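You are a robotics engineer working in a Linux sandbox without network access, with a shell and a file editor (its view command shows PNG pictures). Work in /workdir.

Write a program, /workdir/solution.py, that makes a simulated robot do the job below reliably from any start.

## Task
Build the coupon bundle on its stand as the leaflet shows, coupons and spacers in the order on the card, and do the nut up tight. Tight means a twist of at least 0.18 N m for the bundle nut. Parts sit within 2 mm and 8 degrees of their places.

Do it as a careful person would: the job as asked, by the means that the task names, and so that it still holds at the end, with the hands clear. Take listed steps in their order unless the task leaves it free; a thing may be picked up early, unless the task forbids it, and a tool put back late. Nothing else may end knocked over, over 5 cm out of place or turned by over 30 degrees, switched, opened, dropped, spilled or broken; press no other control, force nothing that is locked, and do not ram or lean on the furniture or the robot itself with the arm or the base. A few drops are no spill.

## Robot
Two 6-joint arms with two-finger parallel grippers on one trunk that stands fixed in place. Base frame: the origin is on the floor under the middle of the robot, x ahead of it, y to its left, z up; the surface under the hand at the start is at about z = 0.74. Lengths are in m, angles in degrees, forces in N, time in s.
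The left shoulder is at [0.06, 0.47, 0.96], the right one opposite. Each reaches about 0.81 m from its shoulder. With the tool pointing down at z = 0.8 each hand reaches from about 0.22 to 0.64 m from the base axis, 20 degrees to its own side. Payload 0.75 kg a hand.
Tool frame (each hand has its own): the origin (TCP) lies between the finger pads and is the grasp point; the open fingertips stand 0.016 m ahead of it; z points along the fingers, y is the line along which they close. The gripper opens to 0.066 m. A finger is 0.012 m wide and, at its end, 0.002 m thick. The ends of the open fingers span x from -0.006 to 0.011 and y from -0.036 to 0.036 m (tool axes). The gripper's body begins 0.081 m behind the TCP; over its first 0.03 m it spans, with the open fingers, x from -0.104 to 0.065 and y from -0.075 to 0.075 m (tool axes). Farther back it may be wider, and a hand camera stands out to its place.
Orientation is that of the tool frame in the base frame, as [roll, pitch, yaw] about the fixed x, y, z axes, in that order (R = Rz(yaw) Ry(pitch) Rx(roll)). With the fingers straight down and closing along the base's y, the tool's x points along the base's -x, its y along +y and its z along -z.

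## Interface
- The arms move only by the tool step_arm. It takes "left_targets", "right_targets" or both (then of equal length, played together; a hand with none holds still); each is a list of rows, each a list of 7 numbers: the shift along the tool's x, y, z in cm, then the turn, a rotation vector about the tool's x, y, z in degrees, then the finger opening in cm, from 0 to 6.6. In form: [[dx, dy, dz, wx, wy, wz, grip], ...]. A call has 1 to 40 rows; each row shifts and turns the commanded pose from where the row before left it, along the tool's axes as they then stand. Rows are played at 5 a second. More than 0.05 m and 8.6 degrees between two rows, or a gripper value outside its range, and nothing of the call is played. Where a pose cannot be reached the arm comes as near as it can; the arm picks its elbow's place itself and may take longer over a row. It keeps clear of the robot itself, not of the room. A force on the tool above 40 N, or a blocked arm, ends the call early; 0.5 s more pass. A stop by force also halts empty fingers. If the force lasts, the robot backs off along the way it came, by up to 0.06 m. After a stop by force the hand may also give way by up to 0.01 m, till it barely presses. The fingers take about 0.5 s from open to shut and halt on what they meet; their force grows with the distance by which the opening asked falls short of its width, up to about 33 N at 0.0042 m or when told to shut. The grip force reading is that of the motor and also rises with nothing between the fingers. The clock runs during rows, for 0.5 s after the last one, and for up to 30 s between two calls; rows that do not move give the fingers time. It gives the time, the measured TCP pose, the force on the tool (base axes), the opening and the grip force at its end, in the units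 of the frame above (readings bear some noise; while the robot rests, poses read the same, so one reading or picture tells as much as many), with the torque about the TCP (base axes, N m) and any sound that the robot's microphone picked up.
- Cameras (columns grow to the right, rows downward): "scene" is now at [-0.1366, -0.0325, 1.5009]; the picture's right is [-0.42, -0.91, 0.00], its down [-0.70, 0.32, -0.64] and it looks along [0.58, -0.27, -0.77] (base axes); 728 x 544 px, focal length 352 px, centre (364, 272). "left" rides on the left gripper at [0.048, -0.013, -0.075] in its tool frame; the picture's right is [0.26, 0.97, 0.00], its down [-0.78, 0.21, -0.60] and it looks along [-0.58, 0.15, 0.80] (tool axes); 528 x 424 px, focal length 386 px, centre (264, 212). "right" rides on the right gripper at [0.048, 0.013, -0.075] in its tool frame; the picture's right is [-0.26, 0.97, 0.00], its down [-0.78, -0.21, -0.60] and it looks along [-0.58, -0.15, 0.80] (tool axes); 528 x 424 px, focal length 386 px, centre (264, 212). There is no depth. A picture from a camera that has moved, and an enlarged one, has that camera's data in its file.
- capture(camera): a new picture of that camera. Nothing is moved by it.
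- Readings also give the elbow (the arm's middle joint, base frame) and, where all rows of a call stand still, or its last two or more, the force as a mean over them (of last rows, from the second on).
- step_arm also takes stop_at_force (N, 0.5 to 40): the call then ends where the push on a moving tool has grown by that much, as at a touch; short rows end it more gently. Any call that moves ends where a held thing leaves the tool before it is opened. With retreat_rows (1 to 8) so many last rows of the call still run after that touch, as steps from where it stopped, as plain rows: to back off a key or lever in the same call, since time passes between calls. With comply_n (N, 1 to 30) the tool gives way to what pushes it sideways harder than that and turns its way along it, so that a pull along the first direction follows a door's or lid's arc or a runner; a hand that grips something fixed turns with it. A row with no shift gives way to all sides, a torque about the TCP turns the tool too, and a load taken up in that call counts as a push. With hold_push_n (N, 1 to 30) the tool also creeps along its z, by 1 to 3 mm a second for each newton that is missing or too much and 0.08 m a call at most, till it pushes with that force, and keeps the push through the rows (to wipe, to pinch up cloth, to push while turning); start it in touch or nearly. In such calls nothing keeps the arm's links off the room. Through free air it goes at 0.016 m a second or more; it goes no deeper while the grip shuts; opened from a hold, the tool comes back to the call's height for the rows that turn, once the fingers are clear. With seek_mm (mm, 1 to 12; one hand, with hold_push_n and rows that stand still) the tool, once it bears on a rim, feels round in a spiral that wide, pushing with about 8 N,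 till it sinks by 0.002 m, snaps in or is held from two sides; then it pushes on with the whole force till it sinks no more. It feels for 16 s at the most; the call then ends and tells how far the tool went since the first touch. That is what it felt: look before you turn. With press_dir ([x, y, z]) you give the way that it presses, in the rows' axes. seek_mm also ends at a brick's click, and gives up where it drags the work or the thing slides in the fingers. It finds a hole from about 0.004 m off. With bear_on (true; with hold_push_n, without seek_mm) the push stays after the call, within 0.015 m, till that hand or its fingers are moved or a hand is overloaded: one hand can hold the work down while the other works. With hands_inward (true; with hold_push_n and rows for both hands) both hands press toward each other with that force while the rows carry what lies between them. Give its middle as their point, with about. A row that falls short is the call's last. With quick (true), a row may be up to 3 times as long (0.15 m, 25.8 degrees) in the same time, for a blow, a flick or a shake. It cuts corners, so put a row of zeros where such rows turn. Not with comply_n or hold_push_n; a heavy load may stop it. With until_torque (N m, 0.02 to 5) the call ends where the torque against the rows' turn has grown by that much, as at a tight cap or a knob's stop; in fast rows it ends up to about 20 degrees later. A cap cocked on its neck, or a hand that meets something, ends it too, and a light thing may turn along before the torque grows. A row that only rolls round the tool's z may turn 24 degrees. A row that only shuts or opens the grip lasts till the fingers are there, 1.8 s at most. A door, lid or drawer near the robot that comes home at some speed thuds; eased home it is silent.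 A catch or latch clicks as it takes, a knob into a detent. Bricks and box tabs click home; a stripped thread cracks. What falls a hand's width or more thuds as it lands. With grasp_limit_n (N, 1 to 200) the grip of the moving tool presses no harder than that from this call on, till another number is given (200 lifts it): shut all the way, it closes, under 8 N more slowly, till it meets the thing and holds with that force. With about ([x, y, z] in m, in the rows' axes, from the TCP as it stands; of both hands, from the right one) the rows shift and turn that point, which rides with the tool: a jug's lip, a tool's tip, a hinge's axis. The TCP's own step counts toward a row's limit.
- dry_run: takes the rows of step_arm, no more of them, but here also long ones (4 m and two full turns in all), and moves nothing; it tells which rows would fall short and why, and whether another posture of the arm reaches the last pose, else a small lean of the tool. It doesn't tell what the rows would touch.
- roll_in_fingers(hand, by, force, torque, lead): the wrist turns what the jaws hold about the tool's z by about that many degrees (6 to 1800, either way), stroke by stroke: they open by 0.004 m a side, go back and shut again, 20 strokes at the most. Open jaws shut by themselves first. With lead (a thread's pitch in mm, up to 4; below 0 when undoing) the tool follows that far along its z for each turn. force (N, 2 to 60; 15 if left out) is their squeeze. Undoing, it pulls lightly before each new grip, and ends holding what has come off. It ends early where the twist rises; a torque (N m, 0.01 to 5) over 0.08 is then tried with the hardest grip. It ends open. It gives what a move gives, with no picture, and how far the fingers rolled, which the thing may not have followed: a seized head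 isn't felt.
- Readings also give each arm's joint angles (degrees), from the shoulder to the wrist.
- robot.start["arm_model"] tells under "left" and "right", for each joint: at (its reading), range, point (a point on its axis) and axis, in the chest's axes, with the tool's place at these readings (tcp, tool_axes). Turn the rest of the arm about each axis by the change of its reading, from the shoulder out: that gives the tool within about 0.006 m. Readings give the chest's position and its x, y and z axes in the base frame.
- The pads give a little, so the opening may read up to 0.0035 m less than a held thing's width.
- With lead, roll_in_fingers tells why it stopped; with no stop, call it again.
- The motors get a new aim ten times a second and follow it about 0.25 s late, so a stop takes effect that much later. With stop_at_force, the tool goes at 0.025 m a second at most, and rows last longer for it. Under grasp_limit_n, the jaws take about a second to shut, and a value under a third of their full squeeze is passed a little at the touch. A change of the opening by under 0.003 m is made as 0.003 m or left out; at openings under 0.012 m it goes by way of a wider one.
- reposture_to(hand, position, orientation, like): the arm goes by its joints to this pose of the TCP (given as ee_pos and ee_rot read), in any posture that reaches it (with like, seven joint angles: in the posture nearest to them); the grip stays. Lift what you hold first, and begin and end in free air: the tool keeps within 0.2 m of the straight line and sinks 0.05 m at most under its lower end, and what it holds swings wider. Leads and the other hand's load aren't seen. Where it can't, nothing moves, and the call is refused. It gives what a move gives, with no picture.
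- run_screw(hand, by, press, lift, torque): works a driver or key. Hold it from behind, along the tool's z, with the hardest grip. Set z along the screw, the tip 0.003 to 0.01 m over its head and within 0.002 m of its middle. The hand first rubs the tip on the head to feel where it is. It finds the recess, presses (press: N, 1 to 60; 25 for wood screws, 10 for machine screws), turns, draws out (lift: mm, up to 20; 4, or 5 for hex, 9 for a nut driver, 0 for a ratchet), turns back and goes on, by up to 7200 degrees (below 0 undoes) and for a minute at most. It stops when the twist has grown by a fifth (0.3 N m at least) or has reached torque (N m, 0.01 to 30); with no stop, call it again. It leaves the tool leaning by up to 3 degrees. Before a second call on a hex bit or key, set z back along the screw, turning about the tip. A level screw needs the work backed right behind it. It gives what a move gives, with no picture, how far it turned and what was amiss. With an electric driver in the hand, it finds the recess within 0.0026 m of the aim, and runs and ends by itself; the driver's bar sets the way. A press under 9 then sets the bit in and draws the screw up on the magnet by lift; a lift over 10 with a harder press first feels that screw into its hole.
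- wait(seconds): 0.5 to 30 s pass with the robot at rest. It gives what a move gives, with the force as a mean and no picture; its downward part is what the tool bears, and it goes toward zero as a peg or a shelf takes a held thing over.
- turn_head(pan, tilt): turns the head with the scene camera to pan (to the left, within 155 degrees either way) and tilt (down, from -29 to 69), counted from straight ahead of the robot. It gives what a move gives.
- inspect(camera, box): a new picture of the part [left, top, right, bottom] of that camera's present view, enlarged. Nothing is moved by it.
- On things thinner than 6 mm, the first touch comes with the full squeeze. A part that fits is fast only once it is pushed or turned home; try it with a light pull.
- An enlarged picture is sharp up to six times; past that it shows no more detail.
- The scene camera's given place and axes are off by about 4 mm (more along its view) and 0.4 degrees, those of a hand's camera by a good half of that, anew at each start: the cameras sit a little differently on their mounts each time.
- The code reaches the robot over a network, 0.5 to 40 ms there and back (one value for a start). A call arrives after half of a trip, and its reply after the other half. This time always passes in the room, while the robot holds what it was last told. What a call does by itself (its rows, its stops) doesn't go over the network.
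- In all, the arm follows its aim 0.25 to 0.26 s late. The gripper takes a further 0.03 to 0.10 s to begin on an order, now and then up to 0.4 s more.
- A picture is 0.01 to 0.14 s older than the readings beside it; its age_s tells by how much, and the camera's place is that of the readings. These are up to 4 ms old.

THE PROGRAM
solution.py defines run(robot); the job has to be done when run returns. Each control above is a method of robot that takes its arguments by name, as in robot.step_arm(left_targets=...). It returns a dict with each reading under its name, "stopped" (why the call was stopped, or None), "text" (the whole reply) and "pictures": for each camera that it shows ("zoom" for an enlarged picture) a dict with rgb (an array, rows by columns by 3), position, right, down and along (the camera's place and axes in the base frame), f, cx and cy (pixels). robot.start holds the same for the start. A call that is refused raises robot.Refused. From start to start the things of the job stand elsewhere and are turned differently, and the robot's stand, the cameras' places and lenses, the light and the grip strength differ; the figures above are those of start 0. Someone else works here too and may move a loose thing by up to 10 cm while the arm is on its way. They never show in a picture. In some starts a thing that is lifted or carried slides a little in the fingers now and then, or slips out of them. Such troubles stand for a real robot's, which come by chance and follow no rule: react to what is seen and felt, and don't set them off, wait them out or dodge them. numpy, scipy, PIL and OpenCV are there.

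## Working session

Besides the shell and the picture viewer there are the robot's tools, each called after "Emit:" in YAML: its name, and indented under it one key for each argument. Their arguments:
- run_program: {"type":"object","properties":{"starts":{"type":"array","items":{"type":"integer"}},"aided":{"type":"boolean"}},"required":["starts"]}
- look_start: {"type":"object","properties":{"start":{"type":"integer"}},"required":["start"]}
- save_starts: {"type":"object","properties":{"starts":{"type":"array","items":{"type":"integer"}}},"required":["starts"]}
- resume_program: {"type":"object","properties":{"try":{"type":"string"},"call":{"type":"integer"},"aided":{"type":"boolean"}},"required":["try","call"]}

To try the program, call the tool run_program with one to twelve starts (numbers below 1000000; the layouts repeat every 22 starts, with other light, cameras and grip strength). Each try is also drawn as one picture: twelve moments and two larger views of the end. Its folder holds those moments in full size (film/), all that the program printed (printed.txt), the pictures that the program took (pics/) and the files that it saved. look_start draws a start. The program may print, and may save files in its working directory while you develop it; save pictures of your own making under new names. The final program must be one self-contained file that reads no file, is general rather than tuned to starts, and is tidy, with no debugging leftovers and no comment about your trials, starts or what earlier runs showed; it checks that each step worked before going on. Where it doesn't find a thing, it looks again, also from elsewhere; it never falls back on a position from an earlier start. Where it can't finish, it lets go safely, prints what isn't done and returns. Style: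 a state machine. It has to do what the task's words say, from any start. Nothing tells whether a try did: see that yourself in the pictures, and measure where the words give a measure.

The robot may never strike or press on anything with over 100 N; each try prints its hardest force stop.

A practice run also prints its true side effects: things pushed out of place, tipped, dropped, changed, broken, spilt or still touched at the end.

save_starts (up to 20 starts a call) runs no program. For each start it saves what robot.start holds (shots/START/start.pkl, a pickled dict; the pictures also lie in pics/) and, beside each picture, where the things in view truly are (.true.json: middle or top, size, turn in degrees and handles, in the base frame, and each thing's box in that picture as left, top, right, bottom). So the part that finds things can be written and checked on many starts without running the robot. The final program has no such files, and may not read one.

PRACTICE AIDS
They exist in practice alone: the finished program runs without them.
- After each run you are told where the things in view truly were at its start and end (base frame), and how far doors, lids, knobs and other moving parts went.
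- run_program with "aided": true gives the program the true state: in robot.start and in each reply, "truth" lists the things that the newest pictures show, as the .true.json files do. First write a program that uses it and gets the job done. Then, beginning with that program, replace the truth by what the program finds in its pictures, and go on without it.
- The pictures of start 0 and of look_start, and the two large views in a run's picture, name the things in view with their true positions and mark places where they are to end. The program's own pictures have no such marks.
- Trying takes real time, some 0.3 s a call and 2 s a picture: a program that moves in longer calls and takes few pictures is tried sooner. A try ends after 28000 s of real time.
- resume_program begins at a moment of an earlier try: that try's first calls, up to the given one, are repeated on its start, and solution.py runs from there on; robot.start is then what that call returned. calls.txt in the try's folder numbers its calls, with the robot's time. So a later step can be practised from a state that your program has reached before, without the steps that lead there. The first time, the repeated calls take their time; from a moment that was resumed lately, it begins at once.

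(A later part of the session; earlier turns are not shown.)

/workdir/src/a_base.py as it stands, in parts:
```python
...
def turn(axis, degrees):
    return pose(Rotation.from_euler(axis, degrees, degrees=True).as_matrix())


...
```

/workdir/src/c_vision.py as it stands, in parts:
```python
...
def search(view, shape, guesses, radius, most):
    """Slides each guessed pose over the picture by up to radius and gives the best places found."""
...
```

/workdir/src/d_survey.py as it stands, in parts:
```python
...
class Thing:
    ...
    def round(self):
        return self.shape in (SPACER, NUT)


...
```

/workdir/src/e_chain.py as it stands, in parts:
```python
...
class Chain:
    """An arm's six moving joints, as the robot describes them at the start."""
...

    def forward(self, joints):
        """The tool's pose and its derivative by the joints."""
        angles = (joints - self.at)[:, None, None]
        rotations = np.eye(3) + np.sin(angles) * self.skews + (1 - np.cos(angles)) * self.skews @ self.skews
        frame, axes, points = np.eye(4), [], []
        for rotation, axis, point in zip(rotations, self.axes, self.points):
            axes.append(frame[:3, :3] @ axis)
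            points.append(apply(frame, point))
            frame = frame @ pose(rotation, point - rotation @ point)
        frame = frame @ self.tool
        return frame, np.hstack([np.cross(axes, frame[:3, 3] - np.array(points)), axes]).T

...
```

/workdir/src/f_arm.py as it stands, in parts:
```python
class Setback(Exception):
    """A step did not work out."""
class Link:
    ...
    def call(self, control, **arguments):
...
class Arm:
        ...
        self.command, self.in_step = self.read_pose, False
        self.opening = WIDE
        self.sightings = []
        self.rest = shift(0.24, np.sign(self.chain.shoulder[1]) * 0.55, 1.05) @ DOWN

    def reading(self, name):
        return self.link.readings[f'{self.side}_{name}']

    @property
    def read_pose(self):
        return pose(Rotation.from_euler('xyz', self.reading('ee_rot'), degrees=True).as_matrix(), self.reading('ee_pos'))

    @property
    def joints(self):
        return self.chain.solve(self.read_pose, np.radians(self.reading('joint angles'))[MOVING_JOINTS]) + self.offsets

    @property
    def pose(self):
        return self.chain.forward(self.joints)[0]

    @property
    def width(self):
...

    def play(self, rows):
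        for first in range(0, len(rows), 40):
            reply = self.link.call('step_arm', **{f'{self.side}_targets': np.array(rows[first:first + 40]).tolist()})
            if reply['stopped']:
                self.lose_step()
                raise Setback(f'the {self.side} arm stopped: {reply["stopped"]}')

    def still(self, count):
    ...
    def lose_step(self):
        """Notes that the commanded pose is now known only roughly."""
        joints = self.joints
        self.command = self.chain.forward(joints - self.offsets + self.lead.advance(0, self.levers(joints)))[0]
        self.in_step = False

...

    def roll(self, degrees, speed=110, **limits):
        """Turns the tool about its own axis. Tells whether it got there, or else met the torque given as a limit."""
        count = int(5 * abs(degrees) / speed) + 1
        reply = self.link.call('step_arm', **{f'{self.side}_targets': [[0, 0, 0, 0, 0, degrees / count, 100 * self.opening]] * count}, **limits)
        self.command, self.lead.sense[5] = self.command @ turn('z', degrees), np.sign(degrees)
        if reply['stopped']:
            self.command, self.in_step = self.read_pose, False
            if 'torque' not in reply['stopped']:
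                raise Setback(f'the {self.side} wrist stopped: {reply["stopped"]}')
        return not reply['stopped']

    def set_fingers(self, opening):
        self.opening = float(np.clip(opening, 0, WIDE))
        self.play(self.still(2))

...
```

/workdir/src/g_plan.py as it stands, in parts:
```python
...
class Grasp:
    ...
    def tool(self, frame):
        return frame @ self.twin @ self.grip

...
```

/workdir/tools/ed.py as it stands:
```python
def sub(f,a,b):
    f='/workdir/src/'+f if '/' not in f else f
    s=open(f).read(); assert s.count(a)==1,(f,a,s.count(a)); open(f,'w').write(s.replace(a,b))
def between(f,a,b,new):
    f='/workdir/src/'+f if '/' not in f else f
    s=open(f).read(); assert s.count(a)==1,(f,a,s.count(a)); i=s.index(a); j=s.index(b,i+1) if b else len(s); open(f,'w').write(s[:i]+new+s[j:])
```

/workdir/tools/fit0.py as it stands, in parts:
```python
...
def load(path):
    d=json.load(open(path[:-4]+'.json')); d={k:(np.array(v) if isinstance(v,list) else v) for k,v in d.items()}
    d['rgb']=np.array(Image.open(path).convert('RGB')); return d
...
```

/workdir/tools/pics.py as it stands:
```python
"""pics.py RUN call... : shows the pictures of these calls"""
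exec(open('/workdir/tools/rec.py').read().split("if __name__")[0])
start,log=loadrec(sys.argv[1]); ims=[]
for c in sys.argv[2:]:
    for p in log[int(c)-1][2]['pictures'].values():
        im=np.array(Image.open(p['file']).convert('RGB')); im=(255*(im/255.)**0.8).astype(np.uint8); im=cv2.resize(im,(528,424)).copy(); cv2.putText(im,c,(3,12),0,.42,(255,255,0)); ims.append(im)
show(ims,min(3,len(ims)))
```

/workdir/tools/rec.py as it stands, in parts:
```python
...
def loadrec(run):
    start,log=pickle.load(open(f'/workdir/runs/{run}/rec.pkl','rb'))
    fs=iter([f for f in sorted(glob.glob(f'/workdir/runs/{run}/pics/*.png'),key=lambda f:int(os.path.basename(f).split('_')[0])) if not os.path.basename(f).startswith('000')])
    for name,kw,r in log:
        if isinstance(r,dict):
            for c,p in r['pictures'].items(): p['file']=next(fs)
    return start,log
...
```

```bash
cd /workdir; cat > tools/t_text.py <<'EOF'
import pickle,glob,re,sys,os
from collections import Counter
C=Counter(); W={}
for f in sorted(glob.glob('/workdir/runs/0*/rec.pkl')):
    run=f.split('/')[-2]
    if int(run[:3])<int(sys.argv[1]): continue
    start,log=pickle.load(open(f,'rb'))
    for i,(name,kw,r) in enumerate(log):
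        if isinstance(r,str): k=name+' REFUSED '+re.sub(r'[-\d.]+','N',r)[:120]; C[k]+=1; W.setdefault(k,[]).append((run,i+1)); continue
        for l in r['text'].split('\n'):
            if l.startswith(('left_','right_','time','chest','head','truth')) or 'joints allow' in l: continue
            k=name+' '+re.sub(r'[-\d.]+','N',l)[:150]; C[k]+=1; W.setdefault(k,[]).append((run,i+1))
for k,n in C.most_common(): print(n,k,W[k][:4] if n<30 else '')
EOF
python3 tools/t_text.py 18 | cut -c1-290
```

```text
4328 inspect N times; it has an f, cx and cy of its own 
1283 capture taken 
440 step_arm stops so far: N, the hardest at N N 
228 step_arm left hand out of reach, approached as far as the arm can: row N (row N: joint N at its end (N is at the shoulder); short by N m and N degrees) 
55 step_arm left hand out of reach, approached as far as the arm can: row N (row N: joint N, N at its end (N is at the shoulder); short by N m and N degrees) 
36 step_arm right hand out of reach, approached as far as the arm can: row N (row N: the arm is stretched; short by N m and N degrees) 
26 step_arm stopped in row N (right hand): the torque grew by the amount asked; the commanded pose is now the measured one [('021_start7', 92), ('022_start7', 85), ('023_start7', 74), ('023_start7', 110)]
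23 step_arm right hand out of reach, approached as far as the arm can: row N (row N: joint N at its end (N is at the shoulder); short by N m and N degrees) [('029_start55', 543), ('029_start55', 544), ('029_start55', 546), ('029_start55', 549)]
21 turn_head stops so far: N, the hardest at N N [('023_start7', 90), ('023_start7', 158), ('023_start7', 206), ('023_start7', 226)]
16 step_arm left hand out of reach, approached as far as the arm can: row N (row N: joint N, N, N at its end (N is at the shoulder); short by N m and N degrees) [('029_start65', 704), ('029_start65', 705), ('029_start65', 708), ('029_start65', 719)]
8 step_arm stopped in row N (left hand): the held thing left the tool; the commanded pose is now the measured one [('018_start7', 31), ('019_start0', 52), ('023_start7', 350), ('023_start7', 428)]
8 reposture_to stops so far: N, the hardest at N N [('023_start7', 88), ('023_start7', 156), ('023_start7', 204), ('023_start7', 323)]
7 step_arm left hand out of reach, approached as far as the arm can: row N (row N: the arm is stretched; short by N m and N degrees) [('029_start55', 449), ('029_start65', 509), ('029_start65', 580), ('029_start65', 582)]
5 step_arm stopped in row N (right hand): the held thing left the tool; the commanded pose is now the measured one [('022_start7', 97), ('024_start7', 148), ('026_start45', 313), ('028_start45', 336)]
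5 step_arm right hand out of reach, approached as far as the arm can: row N (row N: the arm would meet the other arm; short by N m and N degrees) [('029_start55', 493), ('029_start55', 499), ('029_start55', 572), ('029_start55', 575)]
4 step_arm stopped in row N (right hand): the force on the tool passed its limit at N N (the readings are from after the stop); the commanded pose is now the mea [('023_start7', 85), ('023_start7', 152), ('023_start7', 200), ('023_start7', 319)]
3 roll_in_fingers fingers rolled: N [('020_start7', 6), ('020_start7', 9), ('020_start7', 12)]
3 roll_in_fingers strokes: N [('020_start7', 6), ('020_start7', 9), ('020_start7', 12)]
2 step_arm heard: thud [('026_start45', 313), ('027_start47', 49)]
2 step_arm stopped in row N (left hand): the force on the tool passed its limit at N N (the readings are from after the stop); the commanded pose is now the meas [('029_start55', 550), ('029_start65', 524)]
2 step_arm left hand out of reach, approached as far as the arm can: row N (row N: the arm would meet the robot's body; short by N m and N degrees) [('029_start65', 522), ('029_start65', 524)]
1 roll_in_fingers stopped: the grip shut on nothing [('020_start7', 12)]
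```

```bash
cd /workdir; cat >> tools/t_text.py <<'EOF'
print()
for k,w in W.items():
    if 'out of reach' in k: print(k[9:20],k[80:130],dict(Counter(r for r,_ in w)))
EOF
python3 tools/t_text.py 18 | tail -9 | cut -c1-300; python3 - <<'EOF'
exec(open('/workdir/tools/rec.py').read().split("if __name__")[0])
start,log=loadrec('029_start55')
for side in ('left','right'):
    c=Chain(start['arm_model'][side],np.array(start['chest position'])); print(side,c.axes[5]@c.tool[:3,2],np.degrees(c.limits).round())
EOF
```

```text
left hand o  joint N at its end (N is at the shoulder); short  {'029_start55': 98, '029_start63': 124, '029_start65': 6}
left hand o  the arm is stretched; short by N m and N degrees) {'029_start55': 1, '029_start65': 6}
right hand  : the arm would meet the other arm; short by N m a {'029_start55': 5}
right hand  : the arm is stretched; short by N m and N degrees {'029_start55': 36}
right hand  : joint N at its end (N is at the shoulder); short {'029_start55': 23}
left hand o  the arm would meet the robot's body; short by N m {'029_start65': 2}
left hand o  joint N, N at its end (N is at the shoulder); sho {'029_start65': 55}
left hand o  joint N, N, N at its end (N is at the shoulder);  {'029_start65': 16}
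left -0.9999997022807535 [[-175.  175.]
 [-104.   70.]
 [   2.  178.]
 [-175.  175.]
 [-105.  126.]
 [-175.  175.]]
right 0.9999996878977957 [[-175.  175.]
 [-104.   70.]
 [   2.  178.]
 [-175.  175.]
 [-105.  126.]
 [-175.  175.]]
```

```bash
cd /workdir; python3 - <<'EOF'
exec(open('tools/ed.py').read())
sub('src/f_arm.py','''    def play(self, rows):
        for first in range(0, len(rows), 40):
            reply = self.link.call('step_arm', **{f'{self.side}_targets': np.array(rows[first:first + 40]).tolist()})
            if reply['stopped']:
                self.lose_step()
                raise Setback(f'the {self.side} arm stopped: {reply["stopped"]}')
''','''    def play(self, rows, **limits):
        """Plays rows. Tells whether they ran to their end, or else met a torque given as a limit."""
        for first in range(0, len(rows), 40):
            reply = self.link.call('step_arm', **{f'{self.side}_targets': np.array(rows[first:first + 40]).tolist()}, **limits)
            if 'torque grew' in (reply['stopped'] or ''):
                self.command, self.in_step = self.read_pose, False
                return False
            if reply['stopped'] or 'out of reach' in reply['text']:
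                self.lose_step()
                raise Setback(f'the {self.side} arm stopped: {reply["stopped"] or "it fell short of a pose"}')
        return True
''')
between('src/f_arm.py','''    @property
    def wrist_angle(self):''','''    @property
    def twist''','''    @property
    def wrist_angle(self):
        """The last joint's angle, counted round the tool's own axis."""
        return self.chain.handedness * self.reading('joint angles')[-1]

''')
between('src/f_arm.py','''    def roll(self''','''    def set_fingers''','''    def roll(self, degrees, speed=110, **limits):
        """Turns the tool about its own axis, and tells whether it got there."""
        count = int(5 * abs(degrees) / speed) + 1
        self.command, self.lead.sense[5] = self.command @ turn('z', degrees), np.sign(degrees) * self.chain.handedness
        return self.play([[0, 0, 0, 0, 0, degrees / count, 100 * self.opening]] * count, **limits)

''')
sub('src/e_chain.py','''    def forward(self, joints):''','''    @property
    def handedness(self):
        """1 if the last joint counts round the tool's z, -1 if against it."""
        return np.sign(self.axes[5] @ self.tool[:3, 2])

    def forward(self, joints):''')
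EOF
cat tools/ed.py; sed -n '/def press/,/def look/p' src/f_arm.py; cat tools/resume.py tools/stop1.py; grep -n "start_nut\|examine nut" runs/029_start55/notes.txt runs/029_start6[35]/notes.txt; grep "examine nut" runs/02[689]*/notes.txt | cut -c1-120
```

```text
def sub(f,a,b):
    f='/workdir/src/'+f if '/' not in f else f
    s=open(f).read(); assert s.count(a)==1,(f,a,s.count(a)); open(f,'w').write(s.replace(a,b))
def between(f,a,b,new):
    f='/workdir/src/'+f if '/' not in f else f
    s=open(f).read(); assert s.count(a)==1,(f,a,s.count(a)); i=s.index(a); j=s.index(b,i+1) if b else len(s); open(f,'w').write(s[:i]+new+s[j:])
    def press(self, kilograms):
        """Bears straight down on what the fingers hold, or stops doing so."""
        self.lead.load = -kilograms
        self.follow([shift(0, 0, -0.5 * MM * np.sign(kilograms)) @ self.pose] * 2, free=False)

    @property
    def wrist_angle(self):
        """The last joint's angle, counted round the tool's own axis."""
        return self.chain.handedness * self.reading('joint angles')[-1]

    @property
    def twist(self):
        """The torque with which the downward hand turns something clockwise, with the wrist's own friction."""
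        return self.reading('moment')[2]

    def roll(self, degrees, speed=110, **limits):
        """Turns the tool about its own axis, and tells whether it got there."""
        count = int(5 * abs(degrees) / speed) + 1
        self.command, self.lead.sense[5] = self.command @ turn('z', degrees), np.sign(degrees) * self.chain.handedness
        return self.play([[0, 0, 0, 0, 0, degrees / count, 100 * self.opening]] * count, **limits)

    def set_fingers(self, opening):
        self.opening = float(np.clip(opening, 0, WIDE))
        self.play(self.still(2))

    # ------------------------------------------------ looking

    def look(self, points=None, blockers=()):
"""resume.py RUN state [nth] [newstate]: embeds a checkpoint"""
import sys,pickle,zlib,base64
C=pickle.load(open(f'/workdir/runs/{sys.argv[1]}/check.pkl','rb')); c=[c for c in C if c[1]==sys.argv[2]][int(sys.argv[3]) if len(sys.argv)>3 else -1]
open('/workdir/tools/_resume.py','w').write(f'RESUME=({sys.argv[4] if len(sys.argv)>4 else c[1]!r},{base64.b64encode(zlib.compress(c[2])).decode()!r})\n'); print('call',c[0])
_choose=Job.choose; _N=[]
def choose(s):
    _N.append(len(s.layout.stack))
    if _N[-1]>=STOP or len(s.setbacks)>3: return None
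    return _choose(s)
Job.choose=choose
runs/029_start55/notes.txt:327: 662.3 #417 examine nut left [0.461, 0.041, 0.74] lean 0 cost 1.8 
runs/029_start55/notes.txt:340: 688.0 #435 start_nut 
runs/029_start55/notes.txt:380: 897.3 #605 examine nut left [0.352, 0.137, 0.74] lean 0 cost 1.3 
runs/029_start63/notes.txt:350: 732.6 #447 examine nut left [0.502, 0.001, 0.74] lean 20 cost 1.6 relay
runs/029_start63/notes.txt:361: 751.4 #458 examine nut left [0.39, 0.12, 0.74] lean 0 cost 0.4 
runs/029_start63/notes.txt:374: 771.4 #474 start_nut 
runs/029_start65/notes.txt:354: 752.6 #464 examine nut left [0.59, 0.019, 0.74] lean 33 cost 3.1 relay
runs/029_start65/notes.txt:365: 775.1 #476 examine nut left [0.31, 0.28, 0.74] lean 0 cost 0.4 
runs/029_start65/notes.txt:378: 800.1 #495 start_nut 
runs/026_start46/notes.txt: 676.5 #433 examine nut right [0.659, -0.455, 0.74] lean 20 cost 0.8 relay
runs/026_start46/notes.txt: 683.5 #435 examine nut right [0.66, -0.458, 0.745] lean 20 cost 0.8 relay
runs/026_start46/notes.txt: 702.9 #448 examine nut right [0.43, -0.16, 0.74] lean 0 cost 0.4 
runs/026_start48/notes.txt: 691.0 #444 examine nut right [0.329, -0.336, 0.74] lean 0 cost 0.3 
runs/026_start49/notes.txt: 657.8 #412 examine nut right [0.631, -0.234, 0.74] lean 20 cost 0.8 relay
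runs/026_start49/notes.txt: 687.0 #428 examine nut right [0.39, -0.12, 0.74] lean 0 cost 0.4 
runs/026_start52/notes.txt: 622.4 #374 examine nut right [0.447, -0.418, 0.74] lean 0 cost 2.0 
runs/028_start45/notes.txt: 803.0 #485 examine nut right [0.469, -0.107, 0.74] lean 0 cost 0.4 
runs/028_start47/notes.txt: 618.5 #374 examine nut right [0.63, -0.243, 0.74] lean 20 cost 0.8 relay
runs/028_start47/notes.txt: 643.3 #387 examine nut right [0.39, -0.12, 0.74] lean 0 cost 0.4 
runs/028_start50/notes.txt: 675.1 #402 examine nut right [0.424, -0.418, 0.74] lean 0 cost 0.4 
runs/028_start53/notes.txt: 683.6 #419 examine nut right [0.605, -0.211, 0.74] lean 20 cost 0.8 relay
runs/028_start53/notes.txt: 710.5 #434 examine nut right [0.39, -0.12, 0.74] lean 0 cost 1.3 
runs/028_start54/notes.txt: 729.4 #441 examine nut right [0.555, -0.416, 0.74] lean 0 cost 0.4 
runs/028_start56/notes.txt: 702.2 #433 examine nut right [0.54, -0.566, 0.74] lean 0 cost 0.4 
runs/028_start61/notes.txt: 760.4 #462 examine nut right [0.65, -0.244, 0.74] lean 33 cost 2.0 relay
runs/028_start61/notes.txt: 790.2 #478 examine nut right [0.39, -0.12, 0.74] lean 0 cost 0.4 
runs/029_start51/notes.txt: 636.8 #403 examine nut right [0.391, -0.227, 0.74] lean 0 cost 0.4 
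runs/029_start55/notes.txt: 662.3 #417 examine nut left [0.461, 0.041, 0.74] lean 0 cost 1.8 
runs/029_start55/notes.txt: 897.3 #605 examine nut left [0.352, 0.137, 0.74] lean 0 cost 1.3 
runs/029_start57/notes.txt: 641.4 #400 examine nut right [0.406, -0.38, 0.74] lean 0 cost 0.8 
runs/029_start58/notes.txt: 730.7 #440 examine nut right [0.322, -0.155, 0.74] lean 0 cost 0.4 
runs/029_start59/notes.txt: 699.0 #431 examine nut right [0.318, -0.338, 0.74] lean 0 cost 0.4 
runs/029_start60/notes.txt: 667.3 #408 examine nut right [0.476, -0.491, 0.74] lean 0 cost 0.4 
runs/029_start62/notes.txt: 682.5 #411 examine nut right [0.378, -0.178, 0.74] lean 0 cost 0.4 
runs/029_start63/notes.txt: 732.6 #447 examine nut left [0.502, 0.001, 0.74] lean 20 cost 1.6 relay
runs/029_start63/notes.txt: 751.4 #458 examine nut left [0.39, 0.12, 0.74] lean 0 cost 0.4 
runs/029_start64/notes.txt: 680.3 #407 examine nut right [0.611, -0.629, 0.74] lean 0 cost 1.1 
runs/029_start65/notes.txt: 752.6 #464 examine nut left [0.59, 0.019, 0.74] lean 33 cost 3.1 relay
runs/029_start65/notes.txt: 775.1 #476 examine nut left [0.31, 0.28, 0.74] lean 0 cost 0.4 
runs/029_start66/notes.txt: 806.3 #498 examine nut right [0.513, -0.619, 0.74] lean 0 cost 0.4 
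```

```bash
cd /workdir; for s in 63 65 66; do echo == $s; grep -m3 -B7 -A10 "SETBACK" runs/029_start$s/notes.txt | awk '$1<700' | cut -c1-150; done
```

```text
== 63
 177.9 #103 choose 
 177.9 #103 examine white spacer right [0.44, -0.052, 0.74] lean 14 cost 1.7 
 186.7 #106    fit find_part<examine SPACER 0.67 352 [-2.1  3.3 -0.2  0.2 -0.5 -0.2]
 186.7 #106 pick 
 188.7 #107    settle right True 0 [ 0.2  0.1 -0.9]
 191.9 #110    settle right True 2 [-0.3  0.2 -0.9]
 191.9 #110    settle right True 0 [-0.3  0.2 -0.9]
 193.0 #111 SETBACK the white spacer was missed
 193.0 #111 recover 
 196.1 #113 survey 
 201.1 #124     16 parts ['grey spacer'] stand [0.292, -0.001] -90 bias [-6.27 -7.88]
 201.1 #124 choose 
 201.1 #124 examine white spacer right [0.376, -0.005, 0.74] lean 14 cost 2.3 
 210.7 #126    fit find_part<examine SPACER 0.7 351 [-2.5 -0.2 -0.1  0.8  0.4 -4.7]
 210.7 #126 pick 
 212.7 #127    settle right True 0 [ 0.9 -0.1  1.9]
 215.3 #129    settle right True 1 [-0.6 -0.  -1. ]
 215.3 #129    settle right True 0 [-0.6 -0.  -1. ]
--
== 65
 574.4 #349 lower 
 576.4 #350    height [-0.3  0.2 95.5 -0.3 -0.2 -0.1]
 581.3 #353 check 
 583.1 #355    fit find_stand<find_on_stud bundle 0.73 1026 [ 0.7  1.  -0.3  0.4  0.2  0.1]
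 583.1 #355    fit find_on_stud<check COUPON 0.93 226 [ 0.4  0.1 -0.2  0.1 -0.4 -0.2]
 583.1 #355 choose 
 583.1 #355 look_around 
 583.1 #355 SETBACK no grey spacer is found
 583.1 #355 recover 
 583.1 #355 survey 
 589.4 #366     4 parts [] stand [0.266, -0.006] -91 bias [-4.51 -6.67]
 589.4 #366 choose 
 589.4 #366 look_around 
 600.0 #368 choose 
 600.0 #368 examine grey spacer left [0.319, 0.006, 0.74] lean 14 cost 3.0 
 605.2 #370    fit find_part<examine SPACER 0.73 358 [ 0.4 -0.2  1.4 -0.3  0.6 -0.1]
 605.2 #370 pick 
 607.3 #371    settle left True 0 [-0.   0.2 -1.1]
--
== 66
  10.5 #19     16 parts [] stand [0.559, -0.143] -96 bias [0. 0.]
  10.5 #19 fetch_stand 
  21.2 #21    fit find_stand<sight_stand bundle 0.64 588 [ 0.8 -2.3 -2.1 -0.7  0.2  4.3]
  25.4 #23    fit find_stand<sight_stand bundle 0.74 554 [-0.9 -1.   1.4  0.4 -0.2  0.2]
  31.3 #25    fit find_stand<sight_stand bundle 0.75 572 [-0.8 -0.7 -0.6 -0.3  0.  -0.1]
  38.7 #28    settle right True 0 [ 0.   0.8 -0.3]
  39.8 #29    fingers right 0 5.1
  41.5 #30 SETBACK the right arm stopped: stopped in row 7 (right hand): the held thing left the tool; the commanded pose is now the measured one
  41.5 #30 recover 
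  42.6 #31 survey 
  48.2 #43     16 parts [] stand [0.548, -0.129] -96 bias [-12.02  14.35]
  48.2 #43 fetch_stand 
  59.0 #45    fit find_stand<sight_stand bundle 0.65 590 [ 0.2  0.2  0.  -0.2 -0.3 -0.5]
  63.3 #47    fit find_stand<sight_stand bundle 0.72 537 [-0.2  0.6  0.8  0.2 -0.1  0.2]
  69.5 #49    fit find_stand<sight_stand bundle 0.73 603 [-0.4 -0.3 -0.2 -0.3  0.  -0. ]
  77.0 #52    settle right True 0 [ 0.1  1.  -0.3]
  78.2 #53    fingers right 0 5.1
  80.5 #54    height [ 2.9 -0.3 41.5 -0.5  0.2 -0.6]
--
 168.4 #101    fit find_stand<sight_stand bundle 0.77 566 [ 10.9 -15.6  -0.1  -0.2   0.1   0.6]
 172.9 #103    fit find_stand<sight_stand bundle 0.77 612 [-0.  -0.2  0.5 -0.1  0.1  0.2]
 172.9 #103    stand [0.271, -0.002] -90 [ 0.1  0.5 -0.4 -0.9  0.9 -2.6] [-0.3 -0.1 -0.1  5.1  0.5  5.3]
 172.9 #103 choose 
 172.9 #103 examine red end plate right [0.504, -0.029, 0.754] lean 20 cost 1.9 
 182.4 #106    fit find_part<examine END_PLATE 0.36 322 [-7.4  1.  -3.   2.   2.5  4.9]
 182.4 #106    fit find_part<examine END_PLATE 0.35 315 [-18.8  -8.6   0.6  -1.2  -3.2   5.7]
 182.4 #106 SETBACK the red end plate is not where it was seen
 182.4 #106 recover 
 182.4 #106 survey 
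 188.1 #117     16 parts [] stand [0.271, -0.002] -90 bias [-1.23 -1.23]
 188.1 #117 choose 
 188.1 #117 examine red end plate left [0.474, 0.123, 0.754] lean 10 cost 1.8 
 196.7 #119    fit find_part<examine END_PLATE 0.87 323 [-4.2  0.9 -1.6 -0.4  0.2  0.8]
 196.7 #119 pick 
 198.6 #120    settle left True 0 [ 0.6  0.3 -0.1]
 199.9 #121    settle left True 0 [ 0.3  0.5 -0.2]
 199.9 #121    settle left True 0 [ 0.3  0.5 -0.2]
--
 375.1 #228 choose 
 375.1 #228 examine gold spacer right [0.595, -0.24, 0.74] lean 14 cost 1.8 
 383.7 #231    fit find_part<examine SPACER 0.7 355 [-1.7 15.9  0.1  0.3 -0.8 -0.4]
 383.7 #231 pick 
 386.9 #233    settle right True 1 [ 0.  -0.2 -1. ]
 388.2 #234    settle right True 0 [-1.6 -0.1  0.1]
 388.2 #234    settle right True 0 [-1.6 -0.1  0.1]
 389.3 #235 SETBACK the gold spacer was missed
 389.3 #235 recover 
 392.2 #237 survey 
 397.0 #248     11 parts [] stand [0.271, -0.002] -90 bias [-0.82 -1.18]
 397.0 #248 choose 
 397.0 #248 examine gold spacer right [0.541, -0.299, 0.74] lean 14 cost 1.8 
 405.9 #250    fit find_part<examine SPACER 0.7 353 [-4.9 15.3 -0.   0.1 -0.7 -0.5]
 405.9 #250 pick 
 409.8 #253    settle right True 2 [ 0.2 -0.3  1. ]
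 411.6 #254    settle right True 0 [-0.8 -0.9  0.1]
 411.6 #254    settle right True 0 [-0.8 -0.9  0.1]
```

```bash
cd /workdir; for f in runs/02[689]*/notes.txt; do python3 - $f <<'EOF'
import sys,re,numpy as np
E=[];side=None
for l in open(sys.argv[1]):
    m=re.search(r'examine .* (left|right) \[',l)
    if m: side=m.group(1); first=True
    m=re.search(r'find_part<examine \w+ ([\d.]+) \d+ \[(.*)\]',l)
    if m and first:
        first=False; v=np.array(m.group(2).split(),float)
        if float(m.group(1))>0.45: E.append(np.hypot(*v[:2]))
off=[l for l in open(sys.argv[1]) if '   stand [' in l][-1].split(']',1)[1].strip()
print(sys.argv[1][5:16],np.round(sorted(E)[-3:]),off)
EOF
done; python3 tools/pics.py 029_start66 106 231
```

```text
026_start45 [ 8. 11. 11.] -88 [-0.8 -0.5  0.3  3.  -1.2 -2.2] [-2.8 -0.3  0.7  4.3  2.3 -1.6]
026_start46 [4. 5. 5.] -90 [-0.7 -0.3  0.4  1.7  0.6  1.6] [-0.3 -0.6  0.3  0.9  0.9  0. ]
026_start47 [1. 2. 2.] -90 [ 0.2  0.2 -0.5 -0.9 -0.1  1. ] [ 0.8  0.3 -0.1 -1.6 -1.9  1.2]
026_start48 [16. 17. 19.] -89 [-0.1  0.3  0.3 -2.9  2.9 -1.7] [ 0.8 -0.1 -0.2  1.1 -0.8  0.3]
026_start49 [8. 8. 9.] -91 [ 0.8 -0.  -0.2 -0.8 -0.8  1.8] [-0.3  0.3 -0.3 -0.8  1.7  2.6]
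026_start50 [] -89 [-0.5 -0.1 -0.3 -0.1  0.4  2.5] [ 0.7  0.4 -0.8 -0.9 -1.1 -0.3]
026_start52 [12. 13. 16.] -90 [-0.3 -0.2  0.2  0.5 -0.1 -2.9] [ 0.9 -0.1 -0.4 -1.3 -0.6 -1.4]
026_start53 [2. 2. 2.] -89 [ 1.1  0.5 -0.1 -3.1 -1.6  1.7] [-0.2  0.1 -0.5  1.  -0.3  4.9]
028_start45 [ 8.  9. 10.] -90 [-0.7 -0.5  0.4  3.  -1.2 -2. ] [-2.6 -0.4  0.8  4.3  2.3 -1.7]
028_start47 [2. 2. 2.] -90 [ 0.1  0.2 -0.5 -0.9 -0.1  1. ] [ 0.7  0.4 -0.2 -1.6 -1.9  1.2]
028_start50 [3. 4. 4.] -89 [-0.3 -0.1 -0.3 -0.2  0.4  2.7] [ 0.7  0.4 -0.6 -0.9 -1.1 -0.4]
028_start53 [2. 2. 5.] -89 [ 1.   0.5 -0.2 -3.  -1.6  1.6] [-0.2  0.  -0.5  1.  -0.3  5. ]
028_start54 [7. 7. 7.] -89 [ 0.2  0.4 -0.2  0.4 -0.4 -1.7] [ 1.6  0.2 -0.2 -4.8  0.3  1.2]
028_start55 [3. 3. 4.] -90 [-0.4  0.  -0.  -0.8 -0.   5.3] [-0.1 -0.  -0.1  2.1 -2.8  2.7]
028_start56 [9. 9. 9.] -91 [-0.6 -0.3 -0.   3.3 -1.   0.5] [-1.4 -0.5  0.6  1.4  1.1 -0.7]
028_start61 [2. 2. 3.] -89 [-0.3 -0.1 -0.5  0.5  0.2 -5.4] [ 0.3  0.  -0.  -0.2 -1.9 -0.2]
029_start51 [6. 7. 7.] -90 [-0.3  0.1 -0.  -0.   0.7 -1.1] [-0.   0.  -0.   0.7 -0.5 -0.8]
029_start55 [6. 7. 8.] -135 [-0.2  0.1 -0.1 -1.   0.   5.8] [-0.2 -0.  -0.1  2.2 -2.8  2.4]
029_start57 [3. 3. 3.] -90 [ 0.6  0.2  0.1 -2.1 -0.9 -0.1] [-0.   0.  -0.3  0.1 -0.3  2.6]
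029_start58 [3. 5. 6.] -90 [ 0.7  0.1  0.  -1.4 -0.8  3.5] [ 0.1  0.4 -0.4 -1.   1.  -0. ]
029_start59 [3. 3. 3.] -91 [-0.1 -0.2  0.2  0.3 -1.3  2.3] [-1.2 -0.1 -0.   2.6 -0.1 -3.1]
029_start60 [4. 6. 7.] -90 [ 0.4  0.3 -0.4 -1.8  2.2 -0.7] [ 0.5  0.3 -0.4 -1.   0.9 -1.3]
029_start62 [2. 2. 3.] -90 [-0.6 -0.2  0.   0.2  2.6 -0.6] [ 0.5  0.1  0.  -0.3  0.4  1.2]
029_start63 [6. 7. 7.] -90 [ 0.6 -0.   0.   0.2 -1.5  4.6] [-0.3  0.2 -0.2 -1.5  2.4  0.7]
029_start64 [3. 3. 4.] -91 [ 0.3 -0.2  0.5 -1.9  0.3 -1.7] [-2.   0.  -0.4  5.5  0.9 -2.8]
029_start65 [4. 8. 9.] -91 [-0.7 -0.5  0.4  1.9  1.4 -2.3] [-1.4 -0.3  0.5  3.   1.4  0.3]
029_start66 [17. 17. 19.] -90 [ 0.1  0.5 -0.4 -0.9  0.9 -2.6] [-0.3 -0.1 -0.1  5.1  0.5  5.3]
```

View /workdir/view/a.png

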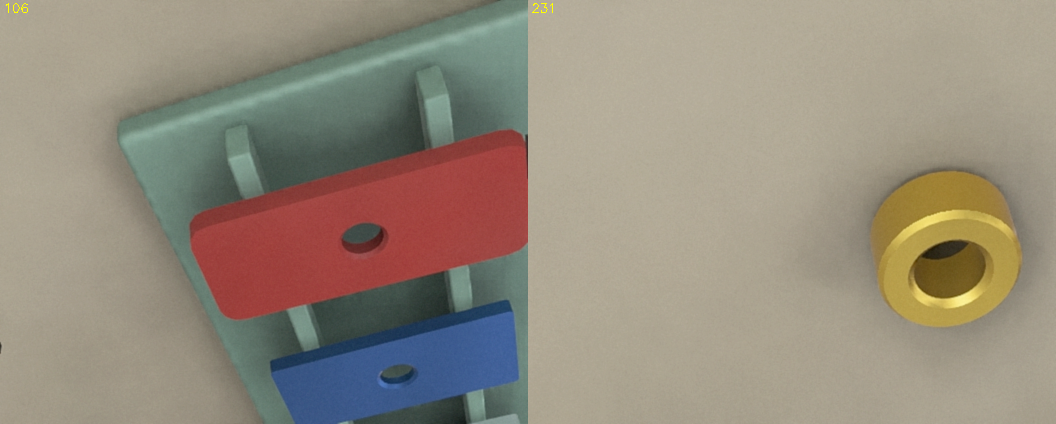

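```bash
cd /workdir; sed -n 75,200p src/c_vision.py; cat tools/t_part.py; sed -n 1,20p tools/replay.py
```

```text
        before, here, after = before[rows, best], here[rows, best], after[rows, best]
        offsets = steps[best] + 0.25 * (before - after) / np.minimum(before - 2 * here + after, -1e-6)
        return offsets.clip(-reach - 1, reach + 1), (merit.max(1) > 0) * here ** 2 / (here ** 2 + 0.04 ** 2)

    def edge_map(self, sector):
        """How clearly an edge of one of 12 directions passes near each pixel, at half size."""
        if self.edge_maps is None:
            dx, dy = (cv2.Sobel(self.image, -1, k, 1 - k, scale=1 / 8) for k in (1, 0))
            slopes = [norm(dx * np.cos(a) + dy * np.sin(a), axis=2) for a in np.arange(12) * np.pi / 12]
            self.edge_maps = []
            for k in range(12):
                clear = np.maximum(slopes[k] - 2 * slopes[k - 6], 0) / (slopes[k] + 0.025)
                spread = cv2.dilate(clear.astype(np.float32), np.ones((3, 3)))
                self.edge_maps.append(cv2.GaussianBlur(spread, (0, 0), 0.8)[::2, ::2])
        return self.edge_maps[sector]


def camera_pose(picture):
    axes = np.array([picture['right'], picture['down'], picture['along']]).T
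    return pose(Rotation.from_matrix(axes).as_matrix(), picture['position'])


class Fit:
    """A shape's pose, the share of its edges that the pictures bear out, and the pose's covariance."""

    def __init__(self, frame, score=0.0, count=0, covariance=None):
        self.pose, self.score, self.count, self.covariance = frame, score, count, covariance
        self.support = score * count


def refine(views, shape, start, spread, reaches=(5, 3, 2, 1.5, 1.5), prior=None):
    """Fits a pose to the edges near it. spread is its doubt beforehand: x, y, z in mm, turns in degrees."""
    stiffness = np.diag(1 / (np.array(spread) * np.repeat([MM, np.pi / 180], 3)) ** 2)
    prior, frame = start if prior is None else prior, start
    for reach in reaches:
        slopes, offsets, clearness = [], [], []
        for view in views:
            points, pixels, normals = view.edges(shape, frame)
            if len(points) < 8:
                continue
            offset, clear = view.match(pixels, normals, reach)
            local = view.local(points)
            slope = np.c_[normals, -(normals * local[:, :2]).sum(1) / local[:, 2]] * view.focal / local[:, 2:]
            slope = slope @ view.camera[:3, :3].T
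            slopes.append(np.c_[slope, np.cross(points - frame[:3, 3], slope)])
            offsets.append(offset)
            clearness.append(clear)
        if not slopes:
            return Fit(frame)
        slopes, offsets, clearness = np.vstack(slopes), np.concatenate(offsets), np.concatenate(clearness)
        step = np.zeros(6)
        for width in (reach, reach / 2, reach / 3, reach / 3):
            weights = clearness / (1 + ((offsets - slopes @ step) / width) ** 2) ** 2 / max(1.0, reach / 2) ** 2
            covariance = inv(slopes.T @ (slopes * weights[:, None]) + stiffness)
            step = covariance @ (slopes.T @ (weights * offsets) + stiffness @ difference(prior, frame))
        frame = moved(frame, step)
    score = np.mean(clearness * np.exp(-0.5 * ((offsets - slopes @ step) / 0.6) ** 2))
    return Fit(frame, score, len(offsets), covariance)


def polish(views, shape, fit, spread, prior=None):
    """Tries the fit again from both sides of the direction in which it is least sure."""
    units = np.repeat([1, shape.radius], 3)
    weak = np.linalg.eigh(fit.covariance * np.outer(units, units))[1][:, -1] / units
    points = views[0].edges(shape, fit.pose)[0]
    nudged = apply(moved(fit.pose, 1e-4 * weak) @ inv(fit.pose), points)
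    weak *= 1e-4 / norm(views[0].pixels(nudged) - views[0].pixels(points), axis=1).max()
    prior = fit.pose if prior is None else prior
    tries = [refine(views, shape, moved(fit.pose, k * weak), spread, (3, 2, 1.5, 1.5), prior) for k in (-12, -8, -4, 4, 8, 12)]
    return max([fit] + tries, key=lambda entry: entry.score)


def search(view, shape, guesses, radius, most):
    """Slides each guessed pose over the picture by up to radius and gives the best places found."""
    found = []
    for guess in guesses:
        blockers, view.blockers = view.blockers, []
        _, pixels, normals = view.edges(shape, guess)
        view.blockers = blockers
        if len(pixels) < 8:
            continue
        reach = int(radius * view.scale(guess[:3, 3]) / 2) + 1
        sectors = np.round(np.arctan2(normals[:, 1], normals[:, 0]) * 12 / np.pi).astype(int) % 12
        total = np.zeros((2 * reach + 1, 2 * reach + 1), np.float32)
        for (u, v), sector in zip(np.round(pixels / 2).astype(int), sectors):
            left, top = max(reach - u, 0), max(reach - v, 0)
            patch = view.edge_map(sector)[v - reach + top:v + reach + 1, u - reach + left:u + reach + 1]
            total[top:top + len(patch), left:left + patch.shape[1]] += patch
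        rows, columns = np.nonzero(total == cv2.dilate(total, np.ones((7, 7))))
        for k in np.argsort(-total[rows, columns])[:most]:
            place = view.at_height(view.pixels(guess[:3, 3]) + 2 * (np.array([columns[k], rows[k]]) - reach), guess[2, 3])
            found.append((total[rows[k], columns[k]] / len(pixels), pose(guess[:3, :3], place)))
    return [frame for _, frame in sorted(found, key=lambda entry: -entry[0])[:most]]


def locate(view, shape, guesses, radius, spread, most=3):
    """The best fit within radius of any of the guessed poses."""
    fits = [refine([view], shape, frame, spread, reaches)
            for frame in search(view, shape, guesses, radius, most) for reaches in ((12, 8, 5, 3, 2, 1.5), (5, 4, 3, 2, 1.5, 1.5))]
    best = max(fits, key=lambda fit: fit.score, default=Fit(guesses[0]))
    return polish([view], shape, best, spread) if best.count else best


def window(view, points):
    """The box in a view's picture, of the picture's own proportions, that holds these points."""
    pixels = view.pixels(points).clip(0, view.size)
    half = view.size / 2 * np.clip((np.ptp(pixels, axis=0) / view.size).max(), 1 / 6, 1)
    middle = ((pixels.min(0) + pixels.max(0)) / 2).clip(half, view.size - half)
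    return [int(round(value)) for value in np.r_[middle - half, middle + half]]


def surroundings(shape, frame, margin):
    """Points that enclose a shape with a margin."""
    return (apply(frame, shape.corners)[:, None] + margin * np.vstack([np.eye(3), -np.eye(3)])).reshape(-1, 3)
"""t_part.py RUN... : level against tilted fits on all recorded first looks"""
exec(open('/workdir/tools/replay.py').read().split("if __name__=='__main__' and sys.argv[0].endswith('replay")[0])
for d in sorted(sum([glob.glob(f'/workdir/runs/{r}*') for r in sys.argv[1:]],[])):
    run=d.split('/')[-1]; out=[]; seen=set()
    for f in fits_of(run):
        if not f['by'].startswith('find_part') or f['call'] in seen or f['shape'] not in (SPACER,NUT) or len(seen)>11: continue
        seen.add(f['call']); v=view_of(f); shape=f['shape']; p=f['guesses'][0]
        level=[upright(*p[:2,3],TABLE+h,0) for h in (0,.006)]
        a=locate(v,shape,level,.016,(10,10,3,1.5,1.5,5),4)
        tilted=[upright(*p[:2,3],TABLE+shape.radius,way)@turn('x',t)@turn('z',-way)@shift(0,0,-shape.height/2) for t in (20,40,60,90) for way in range(0,360,20)]
        tilted+=[frame@shift(0,0,shape.height)@turn('x',180) for frame in level]*(shape is NUT)
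        b=locate(v,shape,tilted,.016,(10,10,4,12,12,8),8)
        out.append(f"{'N' if shape is NUT else ''}{a.score:.2f}/{b.score:.2f}@{tilt_of(b.pose):.0f}"+(f"*{1000*(apply(b.pose,shape.corners)[:,2].min()-TABLE):.0f}" if b.score>a.score+.08 and b.support>a.support else ''))
    print(run,' '.join(out),flush=True)
"""replay.py RUN t0 t1 [filter] : draws the fits of a try"""
exec(open('/workdir/tools/rec.py').read().split("if __name__")[0])
import io
SHAPES={k:v for k,v in list(globals().items()) if isinstance(v,Shape)}
def _solid(c,b): return Solid(c,bore=b/MM)
class Load(pickle.Unpickler):
    def persistent_load(s,k): return None if k=='robot' else globals()[k[6:]] if k.startswith('class ') else SHAPES.get(k)
def view_of(f):
    p=f['pic']; return View({**p,'rgb':np.array(Image.open(p['file']).convert('RGB'))},f['camera'],f['blockers'])
def old_fits(run):
    class End(BaseException): pass
    start,log=loadrec(run)
    class Replay:
        class Refused(Exception): pass
        i=0;t=0
        def __getattr__(s,name):
            def call(**kw):
                if s.i>=len(log): raise End
                n,k,r=log[s.i]; s.i+=1
                if n!=name: raise End
```

```bash
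cd /workdir; sed -n 20,50p tools/replay.py; sed -n 95,190p src/b_shapes.py
```

```text
                if n!=name: raise End
                s.t=r.get('time',s.t)
                return {**r,'pictures':{c:{**p,'rgb':np.array(Image.open(p['file']).convert('RGB'))} for c,p in r['pictures'].items()}}
            return call
    G={'__name__':'sol'}; exec(open(f'/workdir/runs/{run}/solution.py').read().split('import pickle, traceback')[0],G); rp=Replay(); rp.start=start; F=[]; old=G['locate']
    names={id(v):k for k,v in G.items() if isinstance(v,G['Shape'])}
    conv=lambda o:SHAPES[names[id(o)]] if id(o) in names else Shape([Solid(s.corners,bore=s.bore/MM) for s in o.solids],o.spacing/MM,o.rims,o.holes)
    def locate(view,shape,guesses,*a,**k):
        f=old(view,shape,guesses,*a,**k); fr=sys._getframe(1)
        if not isinstance(fr.f_locals.get('self'),G['Overview']): F.append(dict(t=rp.t,call=rp.i,shape=conv(shape),guesses=guesses[:1],pose=f.pose,score=f.score,camera=view.camera,blockers=[(conv(s),p) for s,p in view.blockers],by=fr.f_code.co_name+'<'+fr.f_back.f_code.co_name,args=a))
        return f
    G['locate']=locate
    try: G['Job'](rp).run()
    except BaseException as e: pass
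    return F
def fits_of(run):
    try: F=Load(open(f'/workdir/runs/{run}/fits.pkl','rb')).load()
    except Exception: F=old_fits(run)
    start,log=loadrec(run)
    for f in F: f['pic']=list(log[f['call']-1][2]['pictures'].values())[0]; f['run']=run
    return F
if __name__=='__main__' and sys.argv[0].endswith('replay.py'):
    key=sys.argv[4] if len(sys.argv)>4 else ''
    F=[f for f in fits_of(sys.argv[1]) if float(sys.argv[2])<=f['t']<=float(sys.argv[3]) and any(k in f['by'] for k in key.split(','))][:20]
    sc=0.75 if len(F)>9 else 1
    show([overlay(v:=view_of(f),[(f['shape'],f['pose'])],sc*528/v.size[0],f"{f['t']} {f['by']} {f['score']:.2f}") for f in F],4 if len(F)>9 else min(3,len(F)))
        lines = [along(loop, eye, self.spacing) for loop in [solid.silhouette(eye) for solid in self.solids] + holes]
        for loop in (loop for loop in self.rims if facing(loop) @ (eye - loop[0]) > 0):
            points, directions = along(loop, eye, self.spacing)
            near = (np.cross(directions, facing(loop)) * (eye - points)).sum(1) > 0.2 * norm(eye - points, axis=1)
            lines.append((points[near], directions[near]))
        points, directions = (np.vstack(column) for column in zip(*lines))
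        seen = ~self.hides(points, eye, -0.1 * MM)
        return points[seen], directions[seen]


def box(x, y, z):
    return Solid(np.array(list(itertools.product(x, y, z))) * MM)


def plate(length, width, height, rounding):
    top = rectangle(length, width, height, rounding)
    body = Solid(rectangle(length, width, 0, rounding), top, bore=4.4)
    return Shape([body], 1.0, both_faces([top], height), both_faces([circle(4.4, height), circle(3.7, height - 0.7)], height))


def spacer():
    rims = both_faces([circle(7.5, 7.4), circle(6.9, 8)], 8)
    return Shape([Solid(*rims, bore=4.4)], 0.47, rims, both_faces([circle(4.4, 8), circle(3.7, 7.3)], 8))


def nut():
    disc, hub = [circle(13.05, 13), circle(12.05, 14), circle(13.05, 3)[::-1]], circle(6, 0)[::-1]
    return Shape([Solid(*disc, bore=3.35), Solid(hub, circle(6, 3), bore=3.35)], 0.8, disc + [hub], both_faces([circle(3.35, 14)], 14))


def fingers(opening, corners):
    return [Solid((np.array(corners) * MM + [0, opening / 2, 0]) * [1, side, 1]) for side in (1, -1)]


TIP = [(8.4, -0.08, 16), (8.4, 1.6, 16), (-1.5, -0.08, 16), (-1.5, 1.6, 16)]


def fingertips(opening):
    """The ends of the fingers, as exactly as the hand camera shows them."""
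    return Shape(fingers(opening, TIP + [(14.55, 15.47, -15), (-12.65, 3.02, -15), (13.5, 4, -15), (-7, 9.5, -15)]), 0.5)


@functools.lru_cache(None)
def gripper(millimetres):
    """The room that the gripper and its camera take up at an opening."""
    middle = [(30, 3, -45), (30, 29, -45), (-25, 3, -45), (-25, 25, -45)]
    root = [(28, -3, -80), (28, 30, -80), (-23, -3, -80), (-23, 30, -80)]
    bracket = [(x, y, z) for x, z in ((-30, -100), (-107, -97), (-115, -122), (-72, -143), (-30, -138)) for y in (-26, 26)]
    rail, camera, wrist = box((-24, 34), (-76, 76), (-102, -79)), box((30, 66), (-27, 27), (-98, -73)), box((-45, 45), (-45, 45), (-230, -100))
    body = [rail, camera, wrist, Solid(np.array(bracket) * MM)]
    return Shape(fingers(millimetres * MM, TIP + middle) + fingers(millimetres * MM, middle + root) + body, 2.0)


def bare_stand():
    """The origin lies on the table under the middle of the foot, and y points to the two guide rods."""
    rim = rectangle(83.7, 55.6, 17.2)
    foot = Solid(rectangle(83.7, 55.6, 2), rim, rectangle(82.1, 54, 18))
    sleeve = Solid(circle(3.5, 18), circle(3.5, 100.6))
    thread = Solid(circle(3, 99), circle(3, 114.6), circle(1.9, 116.3))
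    rods = [Solid(circle(2.5, 18, x, 15.7), circle(2.5, 100.6, x, 15.7), circle(0.7, 102.5, x, 15.7)) for x in (-20, 20)]
    return Shape([foot, sleeve, thread] + rods, 2.0, [rim], [circle(1.9, 116.3)])


STAND, FOOT, SLEEVE = bare_stand(), 18 * MM, 100.6 * MM
COUPON = plate(50.8, 25.4, 3, 1.4)
END_PLATE = plate(58, 25.4, 4, 4.5)
SPACER, NUT = spacer(), nut()
BOARD = Shape([box((-90, 90), (-50, 50), (0, 6))], 4.0)
RACK = Shape([box((-92, 92), (-76, 76), (0, 6))], 4.0)
PLINTH = Shape([box((-100, 178), (-600, 600), (0, 96))], 4.0)


@functools.lru_cache(None)
def loaded_stand(parts):
    """The stand with these shapes stacked on it."""
    solids, rims, height = list(STAND.solids), list(STAND.rims), FOOT
    for part in parts:
        solids += [Solid(solid.corners + height * UP) for solid in part.solids]
        rims += [rim + height * UP for rim in part.rims]
        height += part.height
    return Shape(solids, 1.5, rims, STAND.holes)


def clearance(shape, frame, obstacles):
    """The least distance, up to 5 cm, from a shape to some (shape, pose) pairs."""
    least = 0.05
    for other, place in obstacles:
        for first, second, between in ((shape, other, inv(frame) @ place), (other, shape, inv(place) @ frame)):
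            points = apply(between, second.skeleton)
            points = points[((points > first.corners.min(0) - least) & (points < first.corners.max(0) + least)).all(1)]
            if len(points):
                least = min(least, first.distance(points).min())
    return least
```

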